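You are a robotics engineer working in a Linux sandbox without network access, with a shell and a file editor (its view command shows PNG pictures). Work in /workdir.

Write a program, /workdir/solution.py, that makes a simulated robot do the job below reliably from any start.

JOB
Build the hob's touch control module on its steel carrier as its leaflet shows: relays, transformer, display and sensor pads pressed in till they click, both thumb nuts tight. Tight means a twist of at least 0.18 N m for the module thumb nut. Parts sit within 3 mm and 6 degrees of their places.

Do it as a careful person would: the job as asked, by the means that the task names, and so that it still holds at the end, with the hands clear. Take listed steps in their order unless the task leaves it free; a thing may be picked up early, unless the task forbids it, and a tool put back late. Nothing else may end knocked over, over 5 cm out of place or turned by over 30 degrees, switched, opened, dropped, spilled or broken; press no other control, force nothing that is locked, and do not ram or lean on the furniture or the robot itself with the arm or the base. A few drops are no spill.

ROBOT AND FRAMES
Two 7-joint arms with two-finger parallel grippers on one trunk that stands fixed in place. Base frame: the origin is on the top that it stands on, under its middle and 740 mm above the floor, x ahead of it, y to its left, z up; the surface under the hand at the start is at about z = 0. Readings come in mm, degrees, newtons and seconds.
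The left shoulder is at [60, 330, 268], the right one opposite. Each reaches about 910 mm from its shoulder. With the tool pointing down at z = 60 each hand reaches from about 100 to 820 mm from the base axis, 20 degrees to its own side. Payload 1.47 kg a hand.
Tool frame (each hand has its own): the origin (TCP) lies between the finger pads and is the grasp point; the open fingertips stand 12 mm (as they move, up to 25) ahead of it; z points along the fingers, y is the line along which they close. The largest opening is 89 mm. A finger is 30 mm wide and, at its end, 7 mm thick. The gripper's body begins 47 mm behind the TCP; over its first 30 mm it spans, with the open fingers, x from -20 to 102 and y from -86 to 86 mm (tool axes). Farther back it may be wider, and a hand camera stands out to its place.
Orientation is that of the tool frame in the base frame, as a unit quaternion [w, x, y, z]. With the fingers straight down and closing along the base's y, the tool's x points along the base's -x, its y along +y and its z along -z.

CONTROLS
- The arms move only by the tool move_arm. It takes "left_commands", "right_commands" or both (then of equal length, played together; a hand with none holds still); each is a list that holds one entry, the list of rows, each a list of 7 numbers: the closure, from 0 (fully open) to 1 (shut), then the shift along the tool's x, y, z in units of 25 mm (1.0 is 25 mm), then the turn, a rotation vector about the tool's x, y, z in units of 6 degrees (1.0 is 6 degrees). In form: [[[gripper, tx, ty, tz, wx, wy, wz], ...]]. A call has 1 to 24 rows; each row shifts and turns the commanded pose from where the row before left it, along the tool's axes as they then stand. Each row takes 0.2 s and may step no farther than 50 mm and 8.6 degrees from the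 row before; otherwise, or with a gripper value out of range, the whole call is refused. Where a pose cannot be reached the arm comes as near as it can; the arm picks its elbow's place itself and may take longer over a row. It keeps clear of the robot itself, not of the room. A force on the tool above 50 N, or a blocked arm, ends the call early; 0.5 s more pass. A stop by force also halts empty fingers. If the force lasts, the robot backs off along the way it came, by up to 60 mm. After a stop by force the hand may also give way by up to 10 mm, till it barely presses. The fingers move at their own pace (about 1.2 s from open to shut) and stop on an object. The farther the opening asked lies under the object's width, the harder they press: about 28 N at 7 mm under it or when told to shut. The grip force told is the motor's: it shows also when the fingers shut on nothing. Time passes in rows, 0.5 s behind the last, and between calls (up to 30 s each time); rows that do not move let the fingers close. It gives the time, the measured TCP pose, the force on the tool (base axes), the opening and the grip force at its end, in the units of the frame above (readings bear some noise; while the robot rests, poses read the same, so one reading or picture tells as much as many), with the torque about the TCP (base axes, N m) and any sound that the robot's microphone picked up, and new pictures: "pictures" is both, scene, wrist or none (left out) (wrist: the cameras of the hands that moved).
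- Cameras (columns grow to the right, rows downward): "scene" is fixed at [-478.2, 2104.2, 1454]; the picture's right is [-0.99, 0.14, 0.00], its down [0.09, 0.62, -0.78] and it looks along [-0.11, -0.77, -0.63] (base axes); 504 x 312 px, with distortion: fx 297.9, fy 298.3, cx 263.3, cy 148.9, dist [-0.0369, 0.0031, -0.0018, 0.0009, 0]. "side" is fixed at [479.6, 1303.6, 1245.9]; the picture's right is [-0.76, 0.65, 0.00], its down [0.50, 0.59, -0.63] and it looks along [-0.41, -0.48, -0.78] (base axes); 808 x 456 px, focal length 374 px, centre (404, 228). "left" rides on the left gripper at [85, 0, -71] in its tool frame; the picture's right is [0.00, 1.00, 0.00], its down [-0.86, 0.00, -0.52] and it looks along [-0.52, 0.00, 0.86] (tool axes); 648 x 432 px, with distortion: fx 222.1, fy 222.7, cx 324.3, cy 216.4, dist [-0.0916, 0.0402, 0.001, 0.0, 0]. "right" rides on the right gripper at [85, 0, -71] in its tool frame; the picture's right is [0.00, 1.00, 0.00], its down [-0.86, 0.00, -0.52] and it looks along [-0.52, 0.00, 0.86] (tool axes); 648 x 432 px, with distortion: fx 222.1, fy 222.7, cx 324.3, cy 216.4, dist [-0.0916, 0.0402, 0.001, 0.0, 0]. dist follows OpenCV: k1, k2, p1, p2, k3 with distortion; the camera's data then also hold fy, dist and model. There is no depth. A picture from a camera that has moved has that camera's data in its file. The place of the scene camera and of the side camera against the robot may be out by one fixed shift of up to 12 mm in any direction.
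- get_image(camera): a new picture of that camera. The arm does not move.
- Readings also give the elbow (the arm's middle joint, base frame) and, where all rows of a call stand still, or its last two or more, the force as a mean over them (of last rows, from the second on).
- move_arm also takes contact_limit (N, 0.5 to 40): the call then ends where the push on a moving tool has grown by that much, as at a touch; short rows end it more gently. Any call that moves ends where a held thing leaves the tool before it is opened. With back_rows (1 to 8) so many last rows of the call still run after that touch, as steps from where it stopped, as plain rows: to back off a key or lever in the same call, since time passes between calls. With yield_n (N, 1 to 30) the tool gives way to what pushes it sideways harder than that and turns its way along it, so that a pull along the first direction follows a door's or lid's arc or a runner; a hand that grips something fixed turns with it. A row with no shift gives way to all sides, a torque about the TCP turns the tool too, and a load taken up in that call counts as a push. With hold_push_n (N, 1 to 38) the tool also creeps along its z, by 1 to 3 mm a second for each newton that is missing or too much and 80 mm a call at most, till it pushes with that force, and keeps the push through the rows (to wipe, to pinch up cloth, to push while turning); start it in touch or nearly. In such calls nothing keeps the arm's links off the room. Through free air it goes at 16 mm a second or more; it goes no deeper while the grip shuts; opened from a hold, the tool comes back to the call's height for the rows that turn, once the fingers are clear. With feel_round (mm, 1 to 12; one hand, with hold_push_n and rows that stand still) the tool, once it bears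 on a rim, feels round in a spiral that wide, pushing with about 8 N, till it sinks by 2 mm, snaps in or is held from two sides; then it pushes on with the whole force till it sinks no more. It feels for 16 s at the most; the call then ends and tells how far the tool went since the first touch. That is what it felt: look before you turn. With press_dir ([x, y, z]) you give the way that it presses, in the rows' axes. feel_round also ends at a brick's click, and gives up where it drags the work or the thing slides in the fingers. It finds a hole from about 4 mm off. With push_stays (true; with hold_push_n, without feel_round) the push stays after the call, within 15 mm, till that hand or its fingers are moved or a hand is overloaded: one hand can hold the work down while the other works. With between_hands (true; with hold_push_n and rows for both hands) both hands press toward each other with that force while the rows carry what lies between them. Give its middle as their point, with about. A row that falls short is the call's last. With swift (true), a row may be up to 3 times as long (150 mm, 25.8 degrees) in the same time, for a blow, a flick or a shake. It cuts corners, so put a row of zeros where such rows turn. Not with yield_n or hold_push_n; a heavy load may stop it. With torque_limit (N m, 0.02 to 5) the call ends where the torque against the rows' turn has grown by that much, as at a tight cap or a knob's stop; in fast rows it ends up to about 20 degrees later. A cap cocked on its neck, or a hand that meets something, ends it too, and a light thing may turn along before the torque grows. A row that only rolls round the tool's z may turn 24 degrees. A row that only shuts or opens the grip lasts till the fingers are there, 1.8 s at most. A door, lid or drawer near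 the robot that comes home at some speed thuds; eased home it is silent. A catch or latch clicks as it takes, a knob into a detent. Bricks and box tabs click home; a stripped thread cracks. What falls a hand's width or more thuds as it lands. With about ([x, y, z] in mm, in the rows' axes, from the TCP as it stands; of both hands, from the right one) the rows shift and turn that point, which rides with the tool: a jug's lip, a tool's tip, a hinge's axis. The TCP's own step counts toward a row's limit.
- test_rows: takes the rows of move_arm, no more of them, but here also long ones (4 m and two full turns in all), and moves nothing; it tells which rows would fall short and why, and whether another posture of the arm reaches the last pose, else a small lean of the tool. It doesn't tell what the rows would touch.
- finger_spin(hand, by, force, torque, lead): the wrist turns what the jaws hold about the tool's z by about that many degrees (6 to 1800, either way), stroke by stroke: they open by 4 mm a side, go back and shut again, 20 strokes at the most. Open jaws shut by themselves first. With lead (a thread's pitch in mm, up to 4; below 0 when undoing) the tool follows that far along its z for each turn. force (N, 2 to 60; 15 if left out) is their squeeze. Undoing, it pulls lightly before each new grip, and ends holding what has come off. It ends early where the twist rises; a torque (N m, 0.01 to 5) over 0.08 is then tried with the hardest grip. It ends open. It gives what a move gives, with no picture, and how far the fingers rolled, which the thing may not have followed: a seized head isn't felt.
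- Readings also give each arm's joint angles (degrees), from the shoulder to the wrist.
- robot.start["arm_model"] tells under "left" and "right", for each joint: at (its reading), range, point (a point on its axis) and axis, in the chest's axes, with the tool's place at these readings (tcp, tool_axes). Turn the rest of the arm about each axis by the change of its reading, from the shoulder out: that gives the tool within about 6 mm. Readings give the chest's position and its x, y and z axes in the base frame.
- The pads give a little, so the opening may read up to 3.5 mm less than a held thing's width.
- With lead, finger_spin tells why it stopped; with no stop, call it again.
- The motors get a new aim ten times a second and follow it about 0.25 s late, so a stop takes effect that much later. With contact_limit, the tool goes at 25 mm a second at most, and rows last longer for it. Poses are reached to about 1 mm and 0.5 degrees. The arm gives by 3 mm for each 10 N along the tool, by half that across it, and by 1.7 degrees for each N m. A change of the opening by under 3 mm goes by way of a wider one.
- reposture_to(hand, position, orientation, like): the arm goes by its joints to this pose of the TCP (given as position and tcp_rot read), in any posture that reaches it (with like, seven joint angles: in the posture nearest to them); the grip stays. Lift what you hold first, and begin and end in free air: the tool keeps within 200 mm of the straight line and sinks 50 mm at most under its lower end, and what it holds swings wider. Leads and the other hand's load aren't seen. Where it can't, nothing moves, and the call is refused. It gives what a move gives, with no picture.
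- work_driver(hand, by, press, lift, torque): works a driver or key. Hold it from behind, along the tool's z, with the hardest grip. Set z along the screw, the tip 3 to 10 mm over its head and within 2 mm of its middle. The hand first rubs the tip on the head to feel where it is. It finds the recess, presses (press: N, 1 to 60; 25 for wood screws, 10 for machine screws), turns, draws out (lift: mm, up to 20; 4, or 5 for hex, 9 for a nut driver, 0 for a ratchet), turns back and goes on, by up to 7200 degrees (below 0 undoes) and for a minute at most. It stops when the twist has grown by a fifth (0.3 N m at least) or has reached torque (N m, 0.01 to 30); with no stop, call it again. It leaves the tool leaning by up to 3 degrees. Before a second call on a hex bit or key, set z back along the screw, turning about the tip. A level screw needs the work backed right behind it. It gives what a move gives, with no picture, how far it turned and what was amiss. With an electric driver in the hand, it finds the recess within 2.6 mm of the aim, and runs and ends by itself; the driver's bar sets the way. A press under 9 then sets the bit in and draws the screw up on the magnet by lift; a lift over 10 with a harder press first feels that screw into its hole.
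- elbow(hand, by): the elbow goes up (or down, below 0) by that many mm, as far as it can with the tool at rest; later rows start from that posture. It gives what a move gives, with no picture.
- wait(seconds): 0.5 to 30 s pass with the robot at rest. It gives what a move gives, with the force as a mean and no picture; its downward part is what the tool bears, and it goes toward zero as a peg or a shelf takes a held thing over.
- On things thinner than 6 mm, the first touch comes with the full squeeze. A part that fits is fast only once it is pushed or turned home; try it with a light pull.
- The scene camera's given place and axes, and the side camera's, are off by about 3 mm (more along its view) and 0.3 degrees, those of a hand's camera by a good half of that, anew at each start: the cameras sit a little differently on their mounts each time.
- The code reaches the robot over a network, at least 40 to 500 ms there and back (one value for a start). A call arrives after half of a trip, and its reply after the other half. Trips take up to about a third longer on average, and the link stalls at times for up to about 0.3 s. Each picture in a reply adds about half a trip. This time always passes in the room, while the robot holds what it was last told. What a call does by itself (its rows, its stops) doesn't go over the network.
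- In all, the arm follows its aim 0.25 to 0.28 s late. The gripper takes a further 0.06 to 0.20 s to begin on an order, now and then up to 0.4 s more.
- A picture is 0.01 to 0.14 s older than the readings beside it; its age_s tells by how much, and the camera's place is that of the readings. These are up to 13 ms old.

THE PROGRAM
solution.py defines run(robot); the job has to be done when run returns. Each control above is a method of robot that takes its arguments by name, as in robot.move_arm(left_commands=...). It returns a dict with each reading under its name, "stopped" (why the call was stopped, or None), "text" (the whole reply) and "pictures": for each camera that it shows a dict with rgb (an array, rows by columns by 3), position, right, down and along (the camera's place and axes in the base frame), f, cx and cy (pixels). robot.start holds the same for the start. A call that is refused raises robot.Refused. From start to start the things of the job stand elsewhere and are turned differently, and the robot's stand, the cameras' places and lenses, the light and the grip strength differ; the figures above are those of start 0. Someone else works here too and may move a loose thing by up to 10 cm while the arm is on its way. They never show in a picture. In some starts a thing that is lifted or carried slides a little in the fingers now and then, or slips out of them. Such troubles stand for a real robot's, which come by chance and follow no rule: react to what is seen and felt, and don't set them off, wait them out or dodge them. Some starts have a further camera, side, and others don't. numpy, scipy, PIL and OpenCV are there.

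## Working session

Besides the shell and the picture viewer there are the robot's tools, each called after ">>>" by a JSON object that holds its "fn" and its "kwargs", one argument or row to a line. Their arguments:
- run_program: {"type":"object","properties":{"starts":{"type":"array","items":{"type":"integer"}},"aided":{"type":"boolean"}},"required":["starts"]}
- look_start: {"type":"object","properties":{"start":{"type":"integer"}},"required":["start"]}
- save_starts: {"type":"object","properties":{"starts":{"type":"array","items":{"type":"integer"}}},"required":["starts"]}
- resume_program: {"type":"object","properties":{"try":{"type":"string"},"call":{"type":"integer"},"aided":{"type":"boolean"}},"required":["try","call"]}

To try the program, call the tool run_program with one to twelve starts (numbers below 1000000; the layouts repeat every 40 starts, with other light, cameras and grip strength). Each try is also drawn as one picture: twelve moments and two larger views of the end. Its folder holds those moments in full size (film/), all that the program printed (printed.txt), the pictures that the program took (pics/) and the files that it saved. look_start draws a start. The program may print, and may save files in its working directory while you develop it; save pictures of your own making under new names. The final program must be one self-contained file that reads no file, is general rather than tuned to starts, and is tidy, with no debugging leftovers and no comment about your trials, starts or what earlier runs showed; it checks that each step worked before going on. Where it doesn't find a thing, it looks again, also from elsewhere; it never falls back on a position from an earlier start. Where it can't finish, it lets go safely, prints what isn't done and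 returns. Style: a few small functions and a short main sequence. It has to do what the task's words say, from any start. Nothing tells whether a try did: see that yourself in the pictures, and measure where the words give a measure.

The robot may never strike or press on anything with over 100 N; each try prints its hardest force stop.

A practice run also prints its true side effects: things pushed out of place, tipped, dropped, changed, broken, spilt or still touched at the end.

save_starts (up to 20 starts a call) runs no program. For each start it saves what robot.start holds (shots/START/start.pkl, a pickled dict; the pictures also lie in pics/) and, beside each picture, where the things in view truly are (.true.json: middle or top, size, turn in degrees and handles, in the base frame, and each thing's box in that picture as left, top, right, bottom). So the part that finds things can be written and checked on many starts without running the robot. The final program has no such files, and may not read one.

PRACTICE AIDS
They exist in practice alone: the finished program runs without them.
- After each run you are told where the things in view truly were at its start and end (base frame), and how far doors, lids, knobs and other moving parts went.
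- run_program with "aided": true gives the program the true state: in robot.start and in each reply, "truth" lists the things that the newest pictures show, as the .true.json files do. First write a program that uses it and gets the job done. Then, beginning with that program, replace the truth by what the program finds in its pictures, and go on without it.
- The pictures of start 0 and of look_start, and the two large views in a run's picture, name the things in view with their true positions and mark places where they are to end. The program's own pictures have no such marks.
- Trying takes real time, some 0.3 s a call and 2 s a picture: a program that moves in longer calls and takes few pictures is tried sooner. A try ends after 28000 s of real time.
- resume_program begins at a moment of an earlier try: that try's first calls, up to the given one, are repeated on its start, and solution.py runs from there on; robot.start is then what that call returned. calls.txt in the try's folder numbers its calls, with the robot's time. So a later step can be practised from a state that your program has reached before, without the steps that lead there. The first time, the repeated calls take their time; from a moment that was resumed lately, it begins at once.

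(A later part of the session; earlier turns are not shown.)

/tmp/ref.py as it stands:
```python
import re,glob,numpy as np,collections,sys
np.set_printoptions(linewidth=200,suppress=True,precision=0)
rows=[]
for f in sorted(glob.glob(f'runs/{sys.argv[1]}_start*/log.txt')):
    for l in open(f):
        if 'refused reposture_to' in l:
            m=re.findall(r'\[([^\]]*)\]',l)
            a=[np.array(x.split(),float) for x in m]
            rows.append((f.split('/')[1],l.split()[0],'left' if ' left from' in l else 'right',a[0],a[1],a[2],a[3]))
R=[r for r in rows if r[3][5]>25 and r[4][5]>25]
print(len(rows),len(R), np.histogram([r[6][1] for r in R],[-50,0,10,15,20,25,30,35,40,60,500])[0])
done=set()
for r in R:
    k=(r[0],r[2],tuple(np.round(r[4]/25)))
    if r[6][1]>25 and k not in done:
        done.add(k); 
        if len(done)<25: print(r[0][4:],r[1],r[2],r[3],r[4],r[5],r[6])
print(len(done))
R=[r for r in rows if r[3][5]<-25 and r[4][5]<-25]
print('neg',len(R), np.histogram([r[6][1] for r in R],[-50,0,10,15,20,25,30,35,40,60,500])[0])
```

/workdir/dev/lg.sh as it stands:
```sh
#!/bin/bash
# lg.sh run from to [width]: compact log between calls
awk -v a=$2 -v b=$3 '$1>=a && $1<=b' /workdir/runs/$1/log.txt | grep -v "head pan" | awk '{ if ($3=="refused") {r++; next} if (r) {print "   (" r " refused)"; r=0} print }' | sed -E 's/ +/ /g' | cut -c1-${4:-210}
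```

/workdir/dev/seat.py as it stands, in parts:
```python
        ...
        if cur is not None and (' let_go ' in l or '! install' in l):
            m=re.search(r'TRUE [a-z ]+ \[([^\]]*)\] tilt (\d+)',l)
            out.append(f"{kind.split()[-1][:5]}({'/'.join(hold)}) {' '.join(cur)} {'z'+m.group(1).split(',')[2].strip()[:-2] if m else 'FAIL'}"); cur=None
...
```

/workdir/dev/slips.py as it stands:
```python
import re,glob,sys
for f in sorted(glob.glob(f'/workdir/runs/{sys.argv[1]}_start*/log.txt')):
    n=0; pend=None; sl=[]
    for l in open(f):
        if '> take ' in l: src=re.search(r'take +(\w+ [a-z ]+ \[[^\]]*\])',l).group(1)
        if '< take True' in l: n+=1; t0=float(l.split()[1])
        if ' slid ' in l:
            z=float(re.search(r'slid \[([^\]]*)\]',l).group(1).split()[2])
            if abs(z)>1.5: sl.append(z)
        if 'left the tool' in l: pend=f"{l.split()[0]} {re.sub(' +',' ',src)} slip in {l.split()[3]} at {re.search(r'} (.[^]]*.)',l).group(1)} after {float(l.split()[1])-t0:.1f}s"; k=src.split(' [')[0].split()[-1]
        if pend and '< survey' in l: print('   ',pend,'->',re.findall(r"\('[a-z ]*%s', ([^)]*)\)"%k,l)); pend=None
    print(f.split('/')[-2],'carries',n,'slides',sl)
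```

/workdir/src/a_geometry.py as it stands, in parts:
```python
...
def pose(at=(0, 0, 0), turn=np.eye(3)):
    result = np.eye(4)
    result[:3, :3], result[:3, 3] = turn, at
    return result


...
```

>>> {"fn": "run_program", "kwargs": {
  "starts": [0,2,3,4,16,18,27,28,30,35,36,38],
  "aided": true
}}

```text
start 0: the program ran to its end; ended at 1904 s after 933 calls; force stops 0; side effects: none; picture: runs/032_start0/film.png
truly, at the start (base frame, mm): module carrier middle [366.0, 106.0, 37.0], turned 164.0 degrees; brown power board middle [319.0, 430.0, 28.0], turned -89.0 degrees; green touch board middle [429.0, 432.0, 29.0], turned -89.0 degrees; white spacer middle [347.0, 254.0, 15.0], turned 169.0 degrees; white spacer middle [302.0, -295.0, 15.0], turned 32.0 degrees; blue relay middle [179.0, -171.0, 10.0], turned -115.0 degrees; blue relay middle [440.0, -340.0, 10.0], turned -56.0 degrees; blue relay middle [223.0, -17.0, 8.0], turned -161.0 degrees; small transformer middle [308.0, -40.0, 21.0], turned 69.0 degrees; digit display middle [277.0, -128.0, 16.0], turned -79.0 degrees; sensor pad middle [188.0, 4.0, 8.0], turned -71.0 degrees; sensor pad middle [459.0, -202.0, 8.0], turned -55.0 degrees; sensor pad middle [485.0, -36.0, 8.0], turned 101.0 degrees; module thumb nut middle [457.0, -91.0, 8.0], turned 168.0 degrees; module thumb nut middle [376.0, -21.0, 7.0], turned 13.0 degrees; leaflet middle [625.0, -267.0, 133.0], turned -90.0 degrees
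truly, at the end (base frame, mm): module carrier middle [365.0, 105.0, 37.0], turned 165.0 degrees; brown power board middle [364.0, 105.0, 27.0], turned 164.0 degrees; green touch board middle [365.0, 105.0, 62.0], turned 164.0 degrees; blue relay middle [379.0, 101.0, 37.0], turned 164.0 degrees; blue relay middle [436.0, 85.0, 37.0], turned 164.0 degrees; small transformer middle [306.0, 122.0, 39.0], turned 164.0 degrees; digit display middle [347.0, 110.0, 67.0], turned -15.0 degrees; sensor pad middle [432.0, 86.0, 67.0], turned -91.0 degrees; sensor pad middle [399.0, 96.0, 67.0], turned 31.0 degrees; sensor pad middle [297.0, 124.0, 67.0], turned 80.0 degrees; module thumb nut middle [465.0, 77.0, 67.0], turned 19.0 degrees; module thumb nut middle [265.0, 133.0, 67.0], turned -30.0 degrees

start 2: the program ran to its end; ended at 2256 s after 1073 calls; force stops 0; side effects: none; picture: runs/032_start2/film.png
truly, at the start (base frame, mm): module carrier middle [293.0, -58.0, 37.0], turned -34.0 degrees; brown power board middle [283.0, 257.0, 28.0], turned -84.0 degrees; green touch board middle [393.0, 268.0, 29.0], turned -84.0 degrees; white spacer middle [445.0, -561.0, 15.0], turned 62.0 degrees; white spacer middle [479.0, -500.0, 15.0], turned -122.0 degrees; blue relay middle [112.0, -428.0, 10.0], turned -97.0 degrees; blue relay middle [299.0, -346.0, 19.0], turned 141.0 degrees; blue relay middle [366.0, -370.0, 19.0], turned 13.0 degrees; blue relay middle [315.0, -214.0, 8.0], turned 71.0 degrees; small transformer middle [276.0, -559.0, 12.0], turned 33.0 degrees; digit display middle [337.0, -540.0, 7.0], turned -125.0 degrees; sensor pad middle [345.0, -510.0, 11.0], turned 126.0 degrees; sensor pad middle [141.0, -217.0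, 8.0], turned -176.0 degrees; sensor pad middle [152.0, -406.0, 8.0], turned 157.0 degrees; module thumb nut middle [112.0, -511.0, 7.0], turned 5.0 degrees; module thumb nut middle [457.0, -315.0, 8.0], turned 18.0 degrees
truly, at the end (base frame, mm): module carrier middle [291.0, -57.0, 37.0], turned -34.0 degrees; brown power board middle [291.0, -59.0, 27.0], turned -34.0 degrees; green touch board middle [290.0, -58.0, 62.0], turned -34.0 degrees; digit display middle [305.0, -68.0, 67.0], turned -35.0 degrees; sensor pad middle [348.0, -97.0, 67.0], turned -134.0 degrees; sensor pad middle [232.0, -18.0, 67.0], turned -65.0 degrees; sensor pad middle [261.0, -38.0, 67.0], turned 84.0 degrees; module thumb nut middle [377.0, -116.0, 67.0], turned 31.0 degrees; module thumb nut middle [205.0, 1.0, 67.0], turned -177.0 degrees
Trying again: the left arm was stopped on its way.

start 3: the program ran to its end; ended at 2376 s after 1180 calls; force stops 0; side effects: none; picture: runs/032_start3/film.png
truly, at the start (base frame, mm): module carrier middle [276.0, -60.0, 37.0], turned -91.0 degrees; brown power board middle [278.0, 248.0, 28.0], turned -77.0 degrees; green touch board middle [385.0, 273.0, 29.0], turned -77.0 degrees; white spacer middle [332.0, -331.0, 24.0], turned 15.0 degrees; white spacer middle [160.0, -372.0, 15.0], turned 173.0 degrees; blue relay middle [480.0, -298.0, 10.0], turned 100.0 degrees; blue relay middle [458.0, -116.0, 10.0], turned 120.0 degrees; blue relay middle [361.0, -90.0, 10.0], turned -125.0 degrees; blue relay middle [350.0, -477.0, 19.0], turned -43.0 degrees; small transformer middle [464.0, -486.0, 17.0], turned -50.0 degrees; digit display middle [117.0, -258.0, 7.0], turned 21.0 degrees; sensor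 pad middle [400.0, -354.0, 17.0], turned 28.0 degrees; module thumb nut middle [306.0, -372.0, 16.0], turned -56.0 degrees; module thumb nut middle [163.0, -509.0, 7.0], turned 107.0 degrees; leaflet middle [625.0, -467.0, 133.0], turned -90.0 degrees; kit board with a blue mat middle [334.0, -360.0, 11.0], turned -90.0 degrees
truly, at the end (base frame, mm): module carrier middle [276.0, -60.0, 37.0], turned -91.0 degrees; brown power board middle [276.0, -61.0, 27.0], turned -91.0 degrees; green touch board middle [277.0, -61.0, 62.0], turned -91.0 degrees; blue relay middle [277.0, -16.0, 37.0], turned -91.0 degrees; blue relay middle [276.0, -46.0, 37.0], turned -91.0 degrees; blue relay middle [276.0, -76.0, 37.0], turned -91.0 degrees; small transformer middle [275.0, -121.0, 39.0], turned -90.0 degrees; digit display middle [117.0, -258.0, 7.0], turned 21.0 degrees; sensor pad middle [116.0, -72.0, 8.0], turned -132.0 degrees; sensor pad middle [100.0, -196.0, 8.0], turned 68.0 degrees; module thumb nut middle [278.0, 44.0, 67.0], turned -36.0 degrees
Trying again: the right arm was stopped on its way.
Trying again: there is no way to grip the display.
Trying again: there is no way to grip the display.
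Trying again: there is no way to grip the display.
Trying again: there is no way to grip the display.
Trying again: there is no way to grip the display.
Trying again: there is no way to grip the display.
Giving up: the display could not be fitted. Not fitted: display, sensor pad, sensor pad, sensor pad

start 4: the program ran to its end; ended at 1478 s after 762 calls; force stops 0; side effects: none; picture: runs/032_start4/film.png
truly, at the start (base frame, mm): module carrier middle [179.0, -165.0, 37.0], turned -90.0 degrees; brown power board middle [206.0, 171.0, 28.0], turned -104.0 degrees; green touch board middle [312.0, 145.0, 29.0], turned -104.0 degrees; white spacer middle [292.0, -234.0, 15.0], turned -147.0 degrees; white spacer middle [11.0, -415.0, 15.0], turned -111.0 degrees; blue relay middle [297.0, -555.0, 19.0], turned 140.0 degrees; blue relay middle [40.0, -534.0, 10.0], turned -73.0 degrees; blue relay middle [99.0, -532.0, 8.0], turned -175.0 degrees; blue relay middle [146.0, -476.0, 19.0], turned -78.0 degrees; small transformer middle [351.0, -294.0, 12.0], turned -178.0 degrees; digit display middle [311.0, -634.0, 7.0], turned 116.0 degrees; sensor pad middle [41.0, -629.0, 8.0], turned -49.0 degrees; sensor pad middle [377.0, -242.0, 8.0], turned 56.0 degrees; sensor pad middle [100.0, -657.0, 8.0], turned 80.0 degrees; module thumb nut middle [354.0, -195.0, 7.0], turned -100.0 degrees; leaflet middle [525.0, -140.0, 133.0], turned -90.0 degrees
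truly, at the end (base frame, mm): module carrier middle [180.0, -165.0, 37.0], turned -90.0 degrees; brown power board middle [181.0, -164.0, 28.0], turned -90.0 degrees; green touch board middle [181.0, -165.0, 62.0], turned -90.0 degrees; small transformer middle [180.0, -224.0, 39.0], turned -91.0 degrees; digit display middle [311.0, -634.0, 7.0], turned 116.0 degrees; sensor pad middle [377.0, -242.0, 8.0], turned 56.0 degrees; module thumb nut middle [179.0, -269.0, 72.0], turned -31.0 degrees; module thumb nut middle [180.0, -61.0, 67.0], turned 52.0 degrees
Giving up: a thumb nut does not run down tight. Not fitted: thumb nut, display, sensor pad, sensor pad, sensor pad

start 16: the program ran to its end; ended at 2015 s after 1026 calls; force stops 0; side effects: none; picture: runs/032_start16/film.png
truly, at the start (base frame, mm): module carrier middle [295.0, -32.0, 37.0], turned 175.0 degrees; brown power board middle [245.0, 295.0, 28.0], turned -74.0 degrees; green touch board middle [351.0, 325.0, 29.0], turned -74.0 degrees; white spacer middle [397.0, -464.0, 7.0], turned -177.0 degrees; white spacer middle [103.0, -43.0, 15.0], turned 10.0 degrees; blue relay middle [309.0, -371.0, 19.0], turned 92.0 degrees; blue relay middle [216.0, -445.0, 15.0], turned -26.0 degrees; blue relay middle [216.0, -160.0, 11.0], turned -2.0 degrees; blue relay middle [304.0, -247.0, 19.0], turned 153.0 degrees; small transformer middle [88.0, -500.0, 12.0], turned -166.0 degrees; digit display middle [40.0, -224.0, 7.0], turned 145.0 degrees; sensor pad middle [201.0, -489.0, 8.0], turned 113.0 degrees; sensor pad middle [280.0, -146.0, 8.0], turned -48.0 degrees; module thumb nut middle [262.0, -308.0, 16.0], turned -172.0 degrees; module thumb nut middle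 [439.0, -191.0, 7.0], turned 62.0 degrees; leaflet middle [575.0, 10.0, 133.0], turned -90.0 degrees
truly, at the end (base frame, mm): module carrier middle [294.0, -32.0, 37.0], turned 174.0 degrees; brown power board middle [294.0, -33.0, 27.0], turned 174.0 degrees; green touch board middle [294.0, -33.0, 62.0], turned 174.0 degrees; white spacer middle [190.0, -22.0, 42.0], turned 125.0 degrees; blue relay middle [309.0, -34.0, 37.0], turned 175.0 degrees; blue relay middle [338.0, -37.0, 37.0], turned 175.0 degrees; blue relay middle [279.0, -31.0, 37.0], turned 174.0 degrees; small transformer middle [234.0, -27.0, 39.0], turned -5.0 degrees; digit display middle [276.0, -31.0, 67.0], turned -6.0 degrees; sensor pad middle [363.0, -40.0, 67.0], turned 157.0 degrees; sensor pad middle [329.0, -36.0, 67.0], turned 25.0 degrees; sensor pad middle [224.0, -26.0, 68.0], turned -53.0 degrees; module thumb nut middle [191.0, -23.0, 67.0], turned 152.0 degrees; module thumb nut middle [398.0, -42.0, 67.0], turned 31.0 degrees

start 18: the program ran to its end; ended at 1947 s after 927 calls; force stops 0; side effects: none; picture: runs/032_start18/film.png
truly, at the start (base frame, mm): module carrier middle [276.0, 152.0, 37.0], turned -91.0 degrees; brown power board middle [288.0, 458.0, 28.0], turned -83.0 degrees; green touch board middle [398.0, 471.0, 29.0], turned -83.0 degrees; white spacer middle [352.0, 159.0, 15.0], turned 101.0 degrees; white spacer middle [407.0, -166.0, 24.0], turned -160.0 degrees; blue relay middle [220.0, -332.0, 10.0], turned -167.0 degrees; blue relay middle [369.0, -333.0, 10.0], turned 106.0 degrees; blue relay middle [347.0, -91.0, 19.0], turned 154.0 degrees; digit display middle [153.0, 38.0, 7.0], turned 177.0 degrees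; sensor pad middle [150.0, 164.0, 8.0], turned 153.0 degrees; sensor pad middle [438.0, -268.0, 17.0], turned -163.0 degrees; module thumb nut middle [459.0, -144.0, 9.0], turned -89.0 degrees; module thumb nut middle [457.0, -207.0, 10.0], turned 22.0 degrees; leaflet middle [625.0, 160.0, 133.0], turned -90.0 degrees; ribbed kit board middle [348.0, 465.0, 12.0], turned -83.0 degrees; kit board with a blue mat middle [334.0, -160.0, 11.0], turned -90.0 degrees
truly, at the end (base frame, mm): module carrier middle [275.0, 151.0, 37.0], turned -91.0 degrees; brown power board middle [276.0, 150.0, 27.0], turned -91.0 degrees; green touch board middle [276.0, 150.0, 62.0], turned -91.0 degrees; digit display middle [275.0, 132.0, 67.0], turned -92.0 degrees; sensor pad middle [277.0, 220.0, 67.0], turned -105.0 degrees; sensor pad middle [277.0, 185.0, 67.0], turned 22.0 degrees; sensor pad middle [274.0, 80.0, 68.0], turned -24.0 degrees; module thumb nut middle [273.0, 47.0, 67.0], turned 166.0 degrees; module thumb nut middle [278.0, 255.0, 67.0], turned -102.0 degrees
Trying again: the thumb nut is no longer where it was.

start 27: the program ran to its end; ended at 1951 s after 998 calls; force stops 0; side effects: none; picture: runs/032_start27/film.png
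truly, at the start (base frame, mm): module carrier middle [214.0, 76.0, 37.0], turned -174.0 degrees; brown power board middle [280.0, 416.0, 28.0], turned -85.0 degrees; green touch board middle [390.0, 427.0, 29.0], turned -85.0 degrees; white spacer middle [385.0, 230.0, 15.0], turned -106.0 degrees; white spacer middle [364.0, 171.0, 15.0], turned 31.0 degrees; blue relay middle [416.0, -225.0, 19.0], turned 166.0 degrees; blue relay middle [484.0, -156.0, 10.0], turned 44.0 degrees; blue relay middle [231.0, -55.0, 19.0], turned -92.0 degrees; blue relay middle [190.0, -110.0, 8.0], turned -16.0 degrees; small transformer middle [444.0, 37.0, 12.0], turned -78.0 degrees; digit display middle [278.0, -353.0, 7.0], turned -86.0 degrees; sensor pad middle [210.0, -163.0, 8.0], turned 83.0 degrees; sensor pad middle [298.0, -12.0, 8.0], turned 88.0 degrees; sensor pad middle [446.0, 96.0, 8.0], turned -78.0 degrees; module thumb nut middle [256.0, -229.0, 16.0], turned 173.0 degrees; module thumb nut middle [433.0, -82.0, 16.0], turned -89.0 degrees
truly, at the end (base frame, mm): module carrier middle [214.0, 76.0, 37.0], turned -174.0 degrees; brown power board middle [213.0, 75.0, 27.0], turned -174.0 degrees; green touch board middle [215.0, 77.0, 62.0], turned -174.0 degrees; small transformer middle [153.0, 69.0, 39.0], turned -174.0 degrees; digit display middle [197.0, 75.0, 67.0], turned 7.0 degrees; sensor pad middle [249.0, 81.0, 67.0], turned 54.0 degrees; sensor pad middle [284.0, 84.0, 67.0], turned 74.0 degrees; sensor pad middle [145.0, 69.0, 67.0], turned -77.0 degrees; module thumb nut middle [110.0, 65.0, 67.0], turned 141.0 degrees; module thumb nut middle [317.0, 87.0, 67.0], turned -98.0 degrees

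start 28: the program ran to its end; ended at 2254 s after 1134 calls; force stops 0; side effects: none; picture: runs/032_start28/film.png
truly, at the start (base frame, mm): module carrier middle [225.0, 93.0, 37.0], turned -165.0 degrees; brown power board middle [283.0, 372.0, 28.0], turned -101.0 degrees; green touch board middle [391.0, 351.0, 29.0], turned -101.0 degrees; white spacer middle [429.0, 162.0, 15.0], turned 156.0 degrees; white spacer middle [184.0, -199.0, 15.0], turned -40.0 degrees; blue relay middle [497.0, -176.0, 10.0], turned 134.0 degrees; blue relay middle [252.0, -431.0, 10.0], turned -14.0 degrees; blue relay middle [414.0, -35.0, 10.0], turned -27.0 degrees; blue relay middle [281.0, -208.0, 19.0], turned 30.0 degrees; small transformer middle [309.0, -100.0, 12.0], turned 46.0 degrees; digit display middle [397.0, -458.0, 7.0], turned -55.0 degrees; sensor pad middle [464.0, -312.0, 8.0], turned -82.0 degrees; sensor pad middle [247.0, -117.0, 8.0], turned 172.0 degrees; sensor pad middle [428.0, -157.0, 17.0], turned 13.0 degrees; module thumb nut middle [156.0, -393.0, 7.0], turned -49.0 degrees; module thumb nut middle [187.0, -268.0, 7.0], turned 58.0 degrees
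truly, at the end (base frame, mm): module carrier middle [226.0, 92.0, 37.0], turned -165.0 degrees; brown power board middle [224.0, 93.0, 27.0], turned -165.0 degrees; green touch board middle [225.0, 93.0, 62.0], turned -165.0 degrees; digit display middle [207.0, 89.0, 67.0], turned 15.0 degrees; sensor pad middle [258.0, 102.0, 67.0], turned 69.0 degrees; sensor pad middle [157.0, 75.0, 67.0], turned -9.0 degrees; module thumb nut middle [125.0, 66.0, 67.0], turned 60.0 degrees

start 30: the program ran to its end; ended at 2560 s after 1027 calls; force stops 0; side effects: none; picture: runs/032_start30/film.png
truly, at the start (base frame, mm): module carrier middle [269.0, 148.0, 37.0], turned -91.0 degrees; brown power board middle [318.0, 453.0, 28.0], turned -94.0 degrees; green touch board middle [428.0, 445.0, 29.0], turned -94.0 degrees; white spacer middle [359.0, 54.0, 15.0], turned 103.0 degrees; white spacer middle [341.0, -9.0, 15.0], turned -101.0 degrees; blue relay middle [384.0, 133.0, 10.0], turned -62.0 degrees; blue relay middle [472.0, -136.0, 8.0], turned 24.0 degrees; blue relay middle [133.0, 64.0, 10.0], turned -94.0 degrees; blue relay middle [381.0, -128.0, 19.0], turned -146.0 degrees; small transformer middle [195.0, -55.0, 12.0], turned 11.0 degrees; digit display middle [402.0, -198.0, 16.0], turned -90.0 degrees; sensor pad middle [111.0, -65.0, 8.0], turned -121.0 degrees; sensor pad middle [99.0, 27.0, 8.0], turned 156.0 degrees; sensor pad middle [270.0, -71.0, 17.0], turned -110.0 degrees; module thumb nut middle [156.0, -167.0, 7.0], turned -52.0 degrees; module thumb nut middle [322.0, -348.0, 7.0], turned -177.0 degrees
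truly, at the end (base frame, mm): module carrier middle [268.0, 148.0, 37.0], turned -91.0 degrees; brown power board middle [268.0, 149.0, 27.0], turned -91.0 degrees; green touch board middle [268.0, 148.0, 62.0], turned -91.0 degrees; blue relay middle [269.0, 224.0, 37.0], turned -89.0 degrees; blue relay middle [268.0, 134.0, 37.0], turned -92.0 degrees; blue relay middle [269.0, 194.0, 37.0], turned -91.0 degrees; blue relay middle [269.0, 164.0, 37.0], turned -91.0 degrees; small transformer middle [268.0, 89.0, 39.0], turned -91.0 degrees; digit display middle [268.0, 130.0, 67.0], turned -90.0 degrees; sensor pad middle [269.0, 183.0, 67.0], turned -55.0 degrees; sensor pad middle [269.0, 218.0, 67.0], turned -40.0 degrees; sensor pad middle [268.0, 78.0, 67.0], turned -13.0 degrees; module thumb nut middle [267.0, 44.0, 67.0], turned 4.0 degrees; module thumb nut middle [270.0, 252.0, 67.0], turned -88.0 degrees
Trying again: the relay did not go in.

start 35: the program ran to its end; ended at 1804 s after 922 calls; force stops 0; side effects: none; picture: runs/032_start35/film.png
truly, at the start (base frame, mm): module carrier middle [303.0, -120.0, 37.0], turned 80.0 degrees; brown power board middle [249.0, 179.0, 28.0], turned -90.0 degrees; green touch board middle [359.0, 178.0, 29.0], turned -90.0 degrees; white spacer middle [15.0, -408.0, 15.0], turned -82.0 degrees; blue relay middle [207.0, -576.0, 10.0], turned -135.0 degrees; blue relay middle [246.0, -582.0, 10.0], turned -5.0 degrees; blue relay middle [194.0, -273.0, 8.0], turned 68.0 degrees; small transformer middle [203.0, -423.0, 21.0], turned 123.0 degrees; digit display middle [427.0, -101.0, 7.0], turned 16.0 degrees; sensor pad middle [263.0, -400.0, 17.0], turned 52.0 degrees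; sensor pad middle [353.0, -409.0, 17.0], turned 107.0 degrees; sensor pad middle [133.0, -481.0, 8.0], turned 73.0 degrees; module thumb nut middle [373.0, -350.0, 16.0], turned -96.0 degrees; module thumb nut middle [27.0, -531.0, 7.0], turned 81.0 degrees; leaflet middle [575.0, -90.0, 133.0], turned -90.0 degrees; ribbed kit board middle [309.0, 178.0, 12.0], turned -90.0 degrees
truly, at the end (base frame, mm): module carrier middle [303.0, -120.0, 37.0], turned 80.0 degrees; brown power board middle [302.0, -121.0, 27.0], turned 80.0 degrees; green touch board middle [303.0, -121.0, 62.0], turned 80.0 degrees; white spacer middle [320.0, -18.0, 42.0], turned -121.0 degrees; digit display middle [306.0, -103.0, 67.0], turned -100.0 degrees; sensor pad middle [297.0, -156.0, 68.0], turned 64.0 degrees; sensor pad middle [315.0, -52.0, 68.0], turned -91.0 degrees; sensor pad middle [290.0, -190.0, 68.0], turned 166.0 degrees; module thumb nut middle [284.0, -223.0, 67.0], turned -152.0 degrees

start 36: the program ran to its end; ended at 2560 s after 1119 calls; force stops 0; side effects: none; picture: runs/032_start36/film.png
truly, at the start (base frame, mm): module carrier middle [282.0, 125.0, 37.0], turned 4.0 degrees; brown power board middle [321.0, 473.0, 28.0], turned -84.0 degrees; green touch board middle [430.0, 485.0, 29.0], turned -84.0 degrees; white spacer middle [341.0, 218.0, 15.0], turned -145.0 degrees; white spacer middle [225.0, -26.0, 15.0], turned -93.0 degrees; blue relay middle [444.0, -12.0, 8.0], turned 168.0 degrees; blue relay middle [204.0, -110.0, 8.0], turned 114.0 degrees; blue relay middle [272.0, -274.0, 19.0], turned 21.0 degrees; blue relay middle [80.0, 88.0, 10.0], turned 62.0 degrees; small transformer middle [306.0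, -336.0, 12.0], turned 22.0 degrees; digit display middle [471.0, -248.0, 9.0], turned 101.0 degrees; sensor pad middle [372.0, -116.0, 17.0], turned -79.0 degrees; sensor pad middle [140.0, -157.0, 8.0], turned 134.0 degrees; sensor pad middle [307.0, -301.0, 8.0], turned 169.0 degrees; module thumb nut middle [69.0, -253.0, 7.0], turned 101.0 degrees; module thumb nut middle [356.0, -3.0, 7.0], turned -19.0 degrees
truly, at the end (base frame, mm): module carrier middle [282.0, 125.0, 37.0], turned 4.0 degrees; brown power board middle [281.0, 125.0, 27.0], turned 4.0 degrees; green touch board middle [282.0, 124.0, 62.0], turned 4.0 degrees; blue relay middle [206.0, 120.0, 37.0], turned 3.0 degrees; small transformer middle [341.0, 129.0, 39.0], turned 3.0 degrees; digit display middle [300.0, 126.0, 67.0], turned 4.0 degrees; sensor pad middle [352.0, 129.0, 67.0], turned -147.0 degrees; sensor pad middle [247.0, 122.0, 67.0], turned 118.0 degrees; sensor pad middle [213.0, 120.0, 67.0], turned 157.0 degrees; module thumb nut middle [385.0, 132.0, 67.0], turned -118.0 degrees; module thumb nut middle [178.0, 118.0, 67.0], turned 9.0 degrees
Trying again: there is no way to grip the thumb nut.
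Trying again: the display did not stay where it was laid.

start 38: the program ran to its end; ended at 2524 s after 1185 calls; force stops 0; side effects: none; picture: runs/032_start38/film.png
truly, at the start (base frame, mm): module carrier middle [402.0, 105.0, 37.0], turned 92.0 degrees; brown power board middle [280.0, 412.0, 28.0], turned -88.0 degrees; green touch board middle [389.0, 417.0, 29.0], turned -88.0 degrees; white spacer middle [457.0, -204.0, 15.0], turned -66.0 degrees; white spacer middle [284.0, 56.0, 15.0], turned 59.0 degrees; blue relay middle [258.0, 150.0, 10.0], turned -14.0 degrees; blue relay middle [296.0, 107.0, 10.0], turned -10.0 degrees; blue relay middle [471.0, -309.0, 8.0], turned 148.0 degrees; blue relay middle [311.0, -47.0, 10.0], turned 37.0 degrees; small transformer middle [85.0, 43.0, 12.0], turned 85.0 degrees; digit display middle [227.0, -198.0, 16.0], turned -117.0 degrees; sensor pad middle [491.0, 26.0, 8.0], turned 118.0 degrees; sensor pad middle [209.0, -303.0, 8.0], turned 0.0 degrees; sensor pad middle [181.0, 97.0, 8.0], turned -53.0 degrees; module thumb nut middle [238.0, -97.0, 16.0], turned -53.0 degrees; module thumb nut middle [338.0, -395.0, 7.0], turned 9.0 degrees
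truly, at the end (base frame, mm): module carrier middle [401.0, 105.0, 37.0], turned 92.0 degrees; brown power board middle [400.0, 106.0, 27.0], turned 92.0 degrees; green touch board middle [402.0, 106.0, 62.0], turned 92.0 degrees; blue relay middle [401.0, 91.0, 37.0], turned 91.0 degrees; blue relay middle [400.0, 121.0, 37.0], turned 92.0 degrees; blue relay middle [403.0, 31.0, 37.0], turned 92.0 degrees; blue relay middle [402.0, 61.0, 37.0], turned 92.0 degrees; small transformer middle [398.0, 166.0, 39.0], turned 92.0 degrees; digit display middle [401.0, 124.0, 67.0], turned 92.0 degrees; sensor pad middle [399.0, 176.0, 68.0], turned -159.0 degrees; sensor pad middle [403.0, 71.0, 68.0], turned 140.0 degrees; sensor pad middle [405.0, 36.0, 67.0], turned -116.0 degrees; module thumb nut middle [397.0, 209.0, 67.0], turned -86.0 degrees; module thumb nut middle [405.0, 1.0, 67.0], turned 66.0 degrees
Trying again: the right arm was stopped on its way.
Trying again: the left arm was stopped on its way.
Trying again: there is no way to grip the sensor pad.
```

```bash
cd /workdir; python dev/perc.py 032 | sed -E 's/; =/ =/g; s/rela/r/g; s/spac/s/g; s/[0-9]+:([a-z]+) 0( |;)/\1\2/g'; python dev/slips.py 032 | grep -v "slides \[\]"; python /tmp/ref.py 032 | head -12
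```

```text
start0 survey =1; 135:r 90; PUT; r =2; r =3; r =4; r =5; 371:tran 10; PUT; tran =6; s =7; s =8 =9; 592:nut 13; PUT; nut =10; nut; PUT; nut =11; disp =12; pad =13; pad; PUT; pad =14; pad =15; END 1904.2
start16 survey =1; 139:r 29; PUT; r =2; 219:r 90; PUT; r =3; r =4; r =5; tran; PUT; tran =6; 479:s 90; PUT; s =7; s; PUT; s =8 =9; nut =10; nut =11; disp; PUT; 814:disp 2 =12; pad =13; pad =14; pad; PUT; pad =15; END 2015.1
start18 survey =1; r =2; r; PUT; r =3; r =4; r =5; tran =6; s =7; 423:none; survey; s =8 =9; 567:nut 47; PUT; nut =10; 645:nut 42; PUT; nut; !the thumb nut is no longer where it was; survey; nut =11; disp =12; pad =13; pad =14; pad =15; END 1947.2
start2 survey =1; r =2; 175:r 90; PUT; r =3; r; PUT; r; SLIP; !the left arm was stopped on its way; survey; r =4; r =5; tran =6; s =7; s =8 =9; 644:nut 13; PUT; nut =10; nut; PUT; nut =11; 796:disp 1 =12; pad =13; pad; PUT; pad =14; survey; 1013:pad 90; PUT; pad =15; END 2256.4
start27 survey =1; r =2; 166:none; survey; 218:r 90; PUT; 269:r 90; PUT; r =3; r =4; r =5; tran =6; s =7; s =8 =9; nut =10; nut =11; disp =12; 747:pad 180; PUT; 795:pad 90; PUT; pad =13; 894:pad 90; PUT; pad =14; pad =15; END 1951.4
start28 survey =1; r =2; r =3; 219:none; survey; r =4; r; PUT; r =5; tran =6; s =7; s =8 =9; nut; PUT; nut =10; 690:nut 180; PUT; 722:nut 90; PUT; 755:nut 90; PUT; nut =11; disp =12; 882:pad 96; PUT; pad =13; 967:pad 90; PUT; 1011:pad 90; PUT; pad =14; pad =15; END 2254.2
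start3 survey =1; r =2; r =3; r =4; r =5; 326:tran 15; SLIP; !the right arm was stopped on its way; survey; tran =6; s; PUT; s =7; s =8 =9; nut =10; nut =11; disp; !there is no way to grip the display; survey; disp; !there is no way to grip the display; survey; disp; !there is no way to grip the display; survey; disp; !there is no way to grip the display; survey; disp; !there is no way to grip the display; survey; disp; !there is no way to grip the display; END 2375.6
start30 survey =1; r =2; 170:r 90; PUT; 212:r 90; PUT; r; !the ry did not go in; PUT; survey; r; PUT; r =3; r =4; r =5; tran =6; s =7; s =8 =9; nut =10; nut =11; disp =12; pad; PUT; pad =13; pad; PUT; pad =14; 955:none; survey; pad =15; END 2559.6
start35 survey =1; r =2; r =3; 225:r 90; PUT; r =4; r; PUT; r =5; tran; PUT; tran =6; s; PUT; s =7; s =8 =9; nut =10; nut =11; disp =12; pad; PUT; pad =13; pad =14; pad =15; END 1804.4
start36 survey =1; 128:r 90; PUT; r =2; 204:r 90; PUT; r =3; r; PUT; r =4; r =5; tran =6; s =7; s =8 =9; nut =10; nut; !there is no way to grip the thumb nut; survey; nut; PUT; nut =11; 821:disp 90; PUT; 852:none; !the display did not stay where it was la; survey; 900:disp 90; PUT; disp =12; 974:pad 90; PUT; pad =13; pad =14; pad =15; END 2560.3
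start38 survey =1; 122:r 90; PUT; 164:r 90; PUT; r =2; r =3; r =4; 343:none; survey; r =5; tran; SLIP; !the right arm was stopped on its way; survey; tran =6; s =7; survey; s =8 =9; nut =10; nut =11; disp; SLIP; !the left arm was stopped on its way; survey; 903:disp 90; PUT; disp =12; pad =13; pad; !there is no way to grip the sensor pad; survey; pad; PUT; pad =14; pad =15; END 2523.8
start4 survey =1; 134:r 90; PUT; r =2; r =3; r; PUT; r =4; r; PUT; r; PUT; r =5; tran =6; s; PUT; s =7; s =8 =9; nut =10; nut; !a thumb nut does not run down tight; PUT; END 1478.3
    314 left relay [ 271.2 -297.9 19.3] slip in reposture_to at [344.2, -197.3, 164.9] after 2.5s -> ['365, -370, 20', '305, -262, 20']
    341 right transformer [ 463.7 -486. 18. ] slip in reposture_to at [351.2, -545.1, 129.6] after 3.2s -> ['391, -553, 12']
032_start3 carries 13 slides [1.8]
032_start35 carries 20 slides [5.8, 1.7, -1.7, 4.1]
032_start36 carries 22 slides [2.0]
    462 right transformer [84.7 42.8 12. ] slip in reposture_to at [263.6, -30.6, 124.8] after 2.6s -> ['181, 12, 12']
    849 left display [ 227. -197.8 16.4] slip in reposture_to at [228.7, -197.8, 128.9] after 1.0s -> ['206, -195, 14']
032_start38 carries 21 slides [2.1, 1.6]
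39 39 [ 0  0  3  2  9  3  0  0  0 22]
start16 85 right [ 60.  36.  16.  81.  -2.  57. -47.] [  87.   33.  -17.   88.    8.   53. -116.] [255. 280. 151.] [83. 26.]
start16 102 right [ 75.  42.  -2.  74.   1.  64. 147.] [41. 31. 44. 86. -6. 54. 83.] [178. 317. 257.] [162.  26.]
start18 742 right [-41. -12.  78. 134.  12.  52.  32.] [-23.  16.  85. 132. -21.  48.  18.] [274.  48. 128.] [ 58. 152.]
start2 517 right [ 58.  32. -86. 127.  38.  57. 130.] [ 11. -10. -40. 112.  55.  64.  80.] [ 573. -448.  425.] [ 48. 257.]
start28 623 right [ 109.   36. -113.  153.   11.   86.  144.] [ 129.  -21. -120.  126.   11.   79. -143.] [ 368. -199.  128.] [ 66. 233.]
start28 624 right [ 113.    8. -110.  138.   13.   82.   -9.] [  -3.   -9.   -2.  118.   24.   65. -102.] [ 528. -290.  306.] [109. 257.]
start28 624 right [ 113.    8. -110.  138.   13.   82.   -9.] [  4. -19. -25. 134.  16. 122. -88.] [ 212. -314.  305.] [32. 88.]
start28 624 right [ 113.    8. -110.  138.   13.   82.   -9.] [  25.   10.  -24.  116.   17.   76. -102.] [ 464. -262.  157.] [ 62. 261.]
start3 207 right [-84.  34.  94. 133. -41.  57. -65.] [-37. -18.  77. 131.  12.  45.  53.] [416. -36. 184.] [146. 155.]
start3 207 right [-84.  34.  94. 133. -41.  57. -65.] [-49. -10.  81. 124.  11.  52.  42.] [456. -65. 206.] [104. 175.]
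start3 250 right [-50.  25.  82. 128. -32.  53. -68.] [-36.  -9.  75. 135.   8.  57.  25.] [352. -89. 129.] [135. 147.]
```

```bash
cd /workdir; dev/lg.sh 032_start4 700 760 260 | grep -v "fit \|slid\|marks" | sed -E 's/TRUE [a-z ]+/T /'; n=$(grep -m1 "> install display" runs/032_start3/log.txt | awk '{print $1}'); dev/lg.sh 032_start3 $n $((n+75)) 250 | sed -E 's/\| TRUE [a-z ]+\[[^]]*\] tilt [0-9]+ yaw [-0-9.]+//' | head -40
```

```text
 702 1347.8 let_go thumb nut [180.1 -60.7 66.3] tilt 2 yaw 59.2 | T [180.0, -61.0, 67.0] tilt 0 yaw 52.0 off 0.3
 702 1347.8 < install None cpu 7.3
 702 1347.8 === DONE 10 thumb nut real 2217 cpu 137
 703 1348.9 > install thumb nut [104. 0. 60. 0. 0.]
 703 1348.9 > examine [ 353.5 -194.8 8. ]
 716 1372.8 < sharpen (thumb nut [ 353.7 -194.7 6.9] tilt 0 yaw -135.0 | T [354.0, -195.0, 7.0] tilt 0 yaw -100.0 off 0.5, 0.76, 0.52) cpu 0.8
 716 1372.8 < examine thumb nut [ 353.7 -194.7 6.9] tilt 0 yaw -135.0 | T [354.0, -195.0, 7.0] tilt 0 yaw -100.0 off 0.5 cpu 4.9
 716 1372.8 > take left thumb nut [ 353.7 -194.7 6.9] tilt 0 yaw -135.0 | T [354.0, -195.0, 7.0] tilt 0 yaw -100.0 off 0.5 [ 0. -0. 30.6 180. -30. ] 26
 730 1398.1 < take True cpu 0.2
 730 1398.1 < take_for_seat left cpu 1.3
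 734 1406.1 held thumb nut [ 179.5 -268.9 111. ] tilt 0 yaw 89.4 | T [179.0, -269.0, 111.0] tilt 0 yaw 127.0 off 0.5 gap 23.9
 736 1408.9 held thumb nut [ 180.8 -266.9 88.7] tilt 0 yaw 89.5 | T [181.0, -267.0, 89.0] tilt 0 yaw 127.0 off 0.3 gap 23.9
 740 1413.3 < line_up ([ 180.3 -268.1 90.4 179.8 59.5], 14.00) cpu 0.9
 740 1413.3 > push_home left [ 180.3 -268.1 90.4 179.8 59.5] 14.00
 741 1414.9 . move_arm left {'contact_limit': 3} [179.6, -268.7, 95.9] F [-0.5, 0.4, 0.4] T [0.01, -0.04, -0.02] gap 23.9 ["stopped in row 5 (left hand): the force on the tool changed by as much as was asked; the commanded pose now lies on the row's line"]
 741 1414.9 < push_home True cpu 0.0
 741 1414.9 > tighten left [ 180.3 -268.1 90.4 179.8 59.5]
 742 1450.2 . finger_spin left {'by': 1800} [179.0, -269.4, 96.8] F [0.3, -0.5, 0.3] T [0.01, 0.0, 0.02] gap 25.2 ['fingers rolled: 153.0', 'strokes: 5', 'stopped: the arm has no room for the strokes']
 742 1450.2 < tighten False cpu 0.0
 742 1450.2 ! install a thumb nut does not run down tight
 746 1455.5 > set_down left [ 353.4 -194.7 30.2 179.8 -165.1]
 752 1466.2 let_go thumb nut [ 353.6 -194.3 3.1] tilt 0 yaw -134.7 | T [179.0, -269.0, 72.0] tilt 0 yaw -31.0 off 189.9
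 752 1466.2 < set_down thumb nut [ 353.6 -194.3 3.1] tilt 0 yaw -134.7 | T [179.0, -269.0, 72.0] tilt 0 yaw -31.0 off 189.9 cpu 0.0
 758 1478.3 END real 2425 cpu 145
 85 150.1 fit find_board views [76, 82, 85] [277.1 248.1 24. 0. -76.8] moved [-0.32, 0.13, 0.0] 0.1 share 0.79
 85 150.1 < find_board power board [277.1 248.1 27.5] tilt 0 yaw -76.8  off 0.9 cpu 1.2
 85 150.1 > take right power board [277.1 248.1 27.5] tilt 0 yaw -76.8  off 0.9 [ -0. 0. 14.5 180. 180. ] 56
 90 156.7 fit take views [90] [277.7 247.8 24. 0. -76.7] moved [0.55, -0.26, 0.0] 0.0 share 0.86
 97 165.3 fit take views [97] [276.7 247.3 24. 0.2 -76.6] moved [-0.2, -0.36, 0.0] 0.1 share 0.66
 99 167.9 < take True cpu 0.2
 99 167.9 < take_for_seat right cpu 0.6
 (1 refused)
 104 174.4 held power board [276.6 -60.4 107.6] tilt 0 yaw -91.2  off 0.5 gap 55.7
 104 174.4 slid [ 0.3 -0. -0.4] shares [0.87, 0.87, 0.37]
 106 177.0 held power board [275.6 -60.7 84. ] tilt 0 yaw -91.2  off 0.8 gap 55.7
 106 177.0 slid [-0. -0. 0.] shares [0.86, 0.86, 0.4]
 110 181.0 < line_up ([276.6 -59.8 37. 179.2 88.8], 50.00) cpu 0.8
 110 181.0 > push_home right [276.6 -59.8 37. 179.2 88.8] 50.00
 111 182.6 . move_arm right {'contact_limit': 3} [277.0, -59.3, 80.2] F [-0.9, -0.6, -1.6] T [0.01, -0.02, 0.01] gap 55.7 ["stopped in row 5 (right hand): the force on the tool changed by as much as was asked; 
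 112 183.9 . move_arm right {'contact_limit': 5} [277.0, -59.2, 73.9] F [-0.3, -1.5, -0.7] T [0.04, 0.03, 0.02] gap 55.7 ["stopped in row 4 (right hand): the force on the tool changed by as much as was asked; t
 113 186.6 . move_arm right {'contact_limit': 8} [277.2, -59.1, 38.5] F [-1.2, -0.7, 1.0] T [-0.02, 0.05, -0.02] gap 55.7 ["stopped in row 11 (right hand): the force on the tool changed by as much as was asked;
 114 187.7 . move_arm right {'contact_limit': 12} [277.2, -59.1, 38.5] F [-0.2, -1.0, 1.4] T [-0.02, -0.02, 0.01] gap 55.7 ["stopped in row 2 (right hand): the force on the tool changed by as much as was asked;
 114 187.7 < push_home True cpu 0.0
 118 192.2 let_go power board [276.9 -59.8 29. ] tilt 0 yaw -91.1  off 0.9
 118 192.2 < install None cpu 3.9
 118 192.2 === DONE 1 power board real 359 cpu 29
 119 193.5 > install relay [-75. 0. 27. 0. 0.]
 119 193.5 > examine [ 349.9 -476.6 19.5]
 134 218.8 < sharpen (relay [ 350. -477.2 20.1] tilt 0 yaw -42.8  off 0.2, 0.58, 0.12) cpu 0.9
 134 218.8 marks [1.0, None, None, 0.0] views [124, 128, 133]
 134 218.8 < examine relay [ 350. -477.2 20.1] tilt 0 yaw -42.8  off 0.2 cpu 4.8
 134 218.8 > take right relay [ 350. -477.2 20.1] tilt 0 yaw -42.8  off 0.2 [ 0. -0. 31.2 180. -0. ] 22
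 140 230.1 fit take views [140] [ 350.4 -476.7 10.1 0. -43.3] moved [0.47, 0.46, 0.0] -0.4 share 0.78
 144 235.2 fit take views [144] [ 350.2 -477.1 10.2 0.1 -42.7] moved [-0.06, 0.04, 0.0] 0.6 share 0.57
 146 237.8 < take True cpu 0.8
 146 237.8 < take_for_seat right cpu 1.2
 151 245.4 held relay [277.3 15.1 70.6] tilt 0 yaw -91.2  off 0.3 gap 22.1
 151 245.4 slid [-0. -0. 0.1] shares [0.72, 0.72, 0.45]
 151 245.4 fit align views [151] [277.5 -59.1 24. 0. -91.1] moved [1.14, 1.42, 0.0] 0.1 share 0.81
 153 248.1 held relay [278.6 15.3 47.1] tilt 0 yaw -91.2  off 0.5 gap 22.1
 153 248.1 slid [-0. -0. 0.1] shares [0.71, 0.72, 0.11]
 153 248.1 fit align views [151, 153] [277.5 -59. 24. 0. -91.1] moved [-0.02, 0.07, 0.0] 0.0 share 0.76
 157 252.1 < line_up ([278.9 17.7 58.2 179.8 -91.4], 4.00) cpu 0.5
 157 252.1 > push_home right [278.9 17.7 58.2 179.8 -91.4] 4.00
```

```bash
cd /workdir; cat > dev/around.sh <<'E'
#!/bin/bash
# around.sh run pattern before [nth]: log of the calls before the nth match
n=$(grep -E "$2" /workdir/runs/$1/log.txt | sed -n "${4:-1}p" | awk '{print $1}')
/workdir/dev/lg.sh $1 $((n-$3)) $n 400 | grep -v "marks\|< sharpen\|< take\|> examine\|let_go\|< install\|DONE\|> push_home" | sed -E 's/ \| TRUE [a-z ]+\[[^]]*\] tilt [0-9]+ yaw [-0-9.]+//; s/ cpu.*//; s/^([0-9]+) [0-9.]+/\1/; s/hand would fall short//; s/; the commanded pose.*//' | cut -c1-${5:-170}
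E
chmod +x dev/around.sh; dev/around.sh 032_start3 "! install there is no way" 30; echo; dev/around.sh 032_start36 "! install there is no way" 30;  echo; dev/around.sh 032_start38 "! install there is no way" 25; echo; dev/around.sh 032_start30 "! install the relay did" 22
```

```text
 701 1488.6 < examine display [ 116.3 -257.9 7. ] tilt 0 yaw -158.1 off 0.7
 701 1488.6 > stand_in_the_open display [ 116.3 -257.9 7. ] tilt 0 yaw -158.1 off 0.7
 701 1488.6 > take left display [ 116.3 -257.9 7. ] tilt 0 yaw -158.1 off 0.7 [ -8. 0. 31.1 135. -0. ] 18
 705 1500.7 test_rows left : row 3, 4 (row 3: the arm would meet the robot's body; short by 17.0 mm and 0.0 degrees; no clear posture reaches the last pose from here)
 705 1500.7 > take right display [ 116.3 -257.9 7. ] tilt 0 yaw -158.1 off 0.7 [ -8. 0. 31.1 135. -0. ] 18
 712 1513.5 test_rows right : row 3, 4 (row 3: the arm would meet the robot's body; short by 17.0 mm and 0.0 degrees; no clear posture reaches the last pose from here)
 712 1513.5 > take left display [ 116.3 -257.9 7. ] tilt 0 yaw -158.1 off 0.7 [ -6.6 0. 29.7 135. -0. ] 18
 719 1525.8 test_rows left : row 3, 4 (row 3: the arm would meet the robot's body; short by 19.0 mm and 0.0 degrees; no clear posture reaches the last pose from here)
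 719 1525.8 > take right display [ 116.3 -257.9 7. ] tilt 0 yaw -158.1 off 0.7 [ -6.6 0. 29.7 135. -0. ] 18
 726 1537.6 test_rows right : row 3, 4 (row 3: the arm would meet the robot's body; short by 20.0 mm and 0.0 degrees; no clear posture reaches the last pose from here)
 726 1537.6 < stand_in_the_open None
 726 1537.6 ! install there is no way to grip the display

 632 1401.9 < examine thumb nut [ 69.2 -253.6 7.1] tilt 0 yaw -119.8 off 0.7
 632 1401.9 > stand_in_the_open thumb nut [ 69.2 -253.6 7.1] tilt 0 yaw -119.8 off 0.7
 632 1401.9 > take left thumb nut [ 69.2 -253.6 7.1] tilt 0 yaw -119.8 off 0.7 [-14.5 0. 29.4 120. -0. ] 26
 636 1417.8 test_rows left : row 3, 4 (row 3: the arm would meet the robot's body; short by 8.0 mm and 0.0 degrees; no clear posture reaches the last pose from here)
 636 1417.8 > take right thumb nut [ 69.2 -253.6 7.1] tilt 0 yaw -119.8 off 0.7 [-14.5 0. 29.4 120. -0. ] 26
 643 1434.5 test_rows right : row 3, 4 (row 3: the arm would meet the robot's body; short by 8.0 mm and 0.0 degrees; no clear posture reaches the last pose from here)
 643 1434.5 > take left thumb nut [ 69.2 -253.6 7.1] tilt 0 yaw -119.8 off 0.7 [-14.5 0. 29.4 120. -0. ] 26
 650 1450.5 test_rows left : row 3, 4 (row 3: the arm would meet the robot's body; short by 6.0 mm and 0.0 degrees; no clear posture reaches the last pose from here)
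 650 1450.5 > take right thumb nut [ 69.2 -253.6 7.1] tilt 0 yaw -119.8 off 0.7 [-14.5 0. 29.4 120. -0. ] 26
 657 1465.3 test_rows right : row 3, 4 (row 3: the arm would meet the robot's body; short by 8.0 mm and 0.0 degrees; no clear posture reaches the last pose from here)
 657 1465.3 < stand_in_the_open None
 657 1465.3 ! install there is no way to grip the thumb nut

1010 held sensor pad [404.7 36.5 81.3] tilt 0 yaw 92.0 off 0.9 gap 15.7
1010 slid [ 0. 0. -0.1] shares [0.81, 0.85, 0.23]
1010 fit align views [1008, 1010] [402.6 105.8 57. 0. 92. ] moved [0.1, -0.08, 0.0] -0.0 share 0.86
1014 < line_up ([404.6 36.8 88.6 179.5 92.1], 7.00)
1015 . move_arm right {'contact_limit': 3} [404.7, 36.8, 88.3] F [0.8, 1.6, -2.1] T [0.01, 0.03, -0.02] gap 15.7 ['heard: snap', "stopped in row 5 (right hand): the force
1015 < push_home True
1019 > install sensor pad [-35. 0. 60. 0. 0.]
1035 < examine sensor pad [ 209.1 -302.9 7.3] tilt 0 yaw 80.6 off 0.2
1035 > stand_in_the_open sensor pad [ 209.1 -302.9 7.3] tilt 0 yaw 80.6 off 0.2
1035 < stand_in_the_open None
1035 ! install there is no way to grip the sensor pad

 252 565.0 < examine relay [ 250.9 -252.5 18.9] tilt 0 yaw -148.5 off 0.5
 252 565.0 > take left relay [ 250.9 -252.5 18.9] tilt 0 yaw -148.5 off 0.5 [ 0. -0. 31.2 180. -0. ] 22
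 257 577.3 fit take views [257] [ 250.5 -253. 8.9 0. -149.6] moved [-0.46, -0.51, 0.0] -1.1 share 0.68
 261 584.7 fit take views [261] [ 251.1 -253. 8.8 0.1 -148.9] moved [0.67, 0.42, 0.0] 0.7 share 0.61
 267 596.2 held relay [270.1 192.4 70.9] tilt 0 yaw -90.9 off 0.4 gap 22.0
 267 596.2 slid [-0. 0. -0.3] shares [0.62, 0.62, 0.38]
 267 596.2 fit align views [267] [269.8 147.5 24. 0. -90.6] moved [0.15, -0.0, 0.0] 0.0 share 0.86
 269 600.2 held relay [270.4 192.1 48.2] tilt 0 yaw -90.9 off 0.4 gap 22.0
 269 600.2 slid [-0. 0. 0.2] shares [0.94, 0.94, 0.28]
 269 600.2 fit align views [267, 269] [269.9 147.5 24. 0. -90.6] moved [0.05, 0.01, 0.0] 0.0 share 0.86
 270 602.3 < line_up ([270.3 191.5 58.3 179.7 -91.4], 4.00)
 271 604.1 . move_arm left {'contact_limit': 3} [270.9, 191.4, 62.0] F [0.2, -0.6, 0.1] T [0.02, 0.01, -0.06] gap 22.0 ["stopped in row 3 (left hand): the force on the to
 272 611.9 . move_arm left {'hold_push_n': 10, 'feel_round': 4} [271.5, 194.2, 61.9] F [-2.0, -1.6, 1.6] T [-0.05, 0.05, 0.02] gap 22.0 ['the left tool went since the fir
 273 613.8 . move_arm left {'hold_push_n': 6} [272.3, 194.2, 61.6] F [-0.1, -0.2, 5.4] T [0.04, -0.04, 0.03] gap 22.0 []
 274 615.7 . move_arm left {'hold_push_n': 9} [272.6, 193.9, 61.5] F [-1.1, 0.0, 7.8] T [0.05, -0.02, 0.0] gap 22.0 []
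 274 615.7 < push_home False
 274 615.7 ! install the relay did not go in
```

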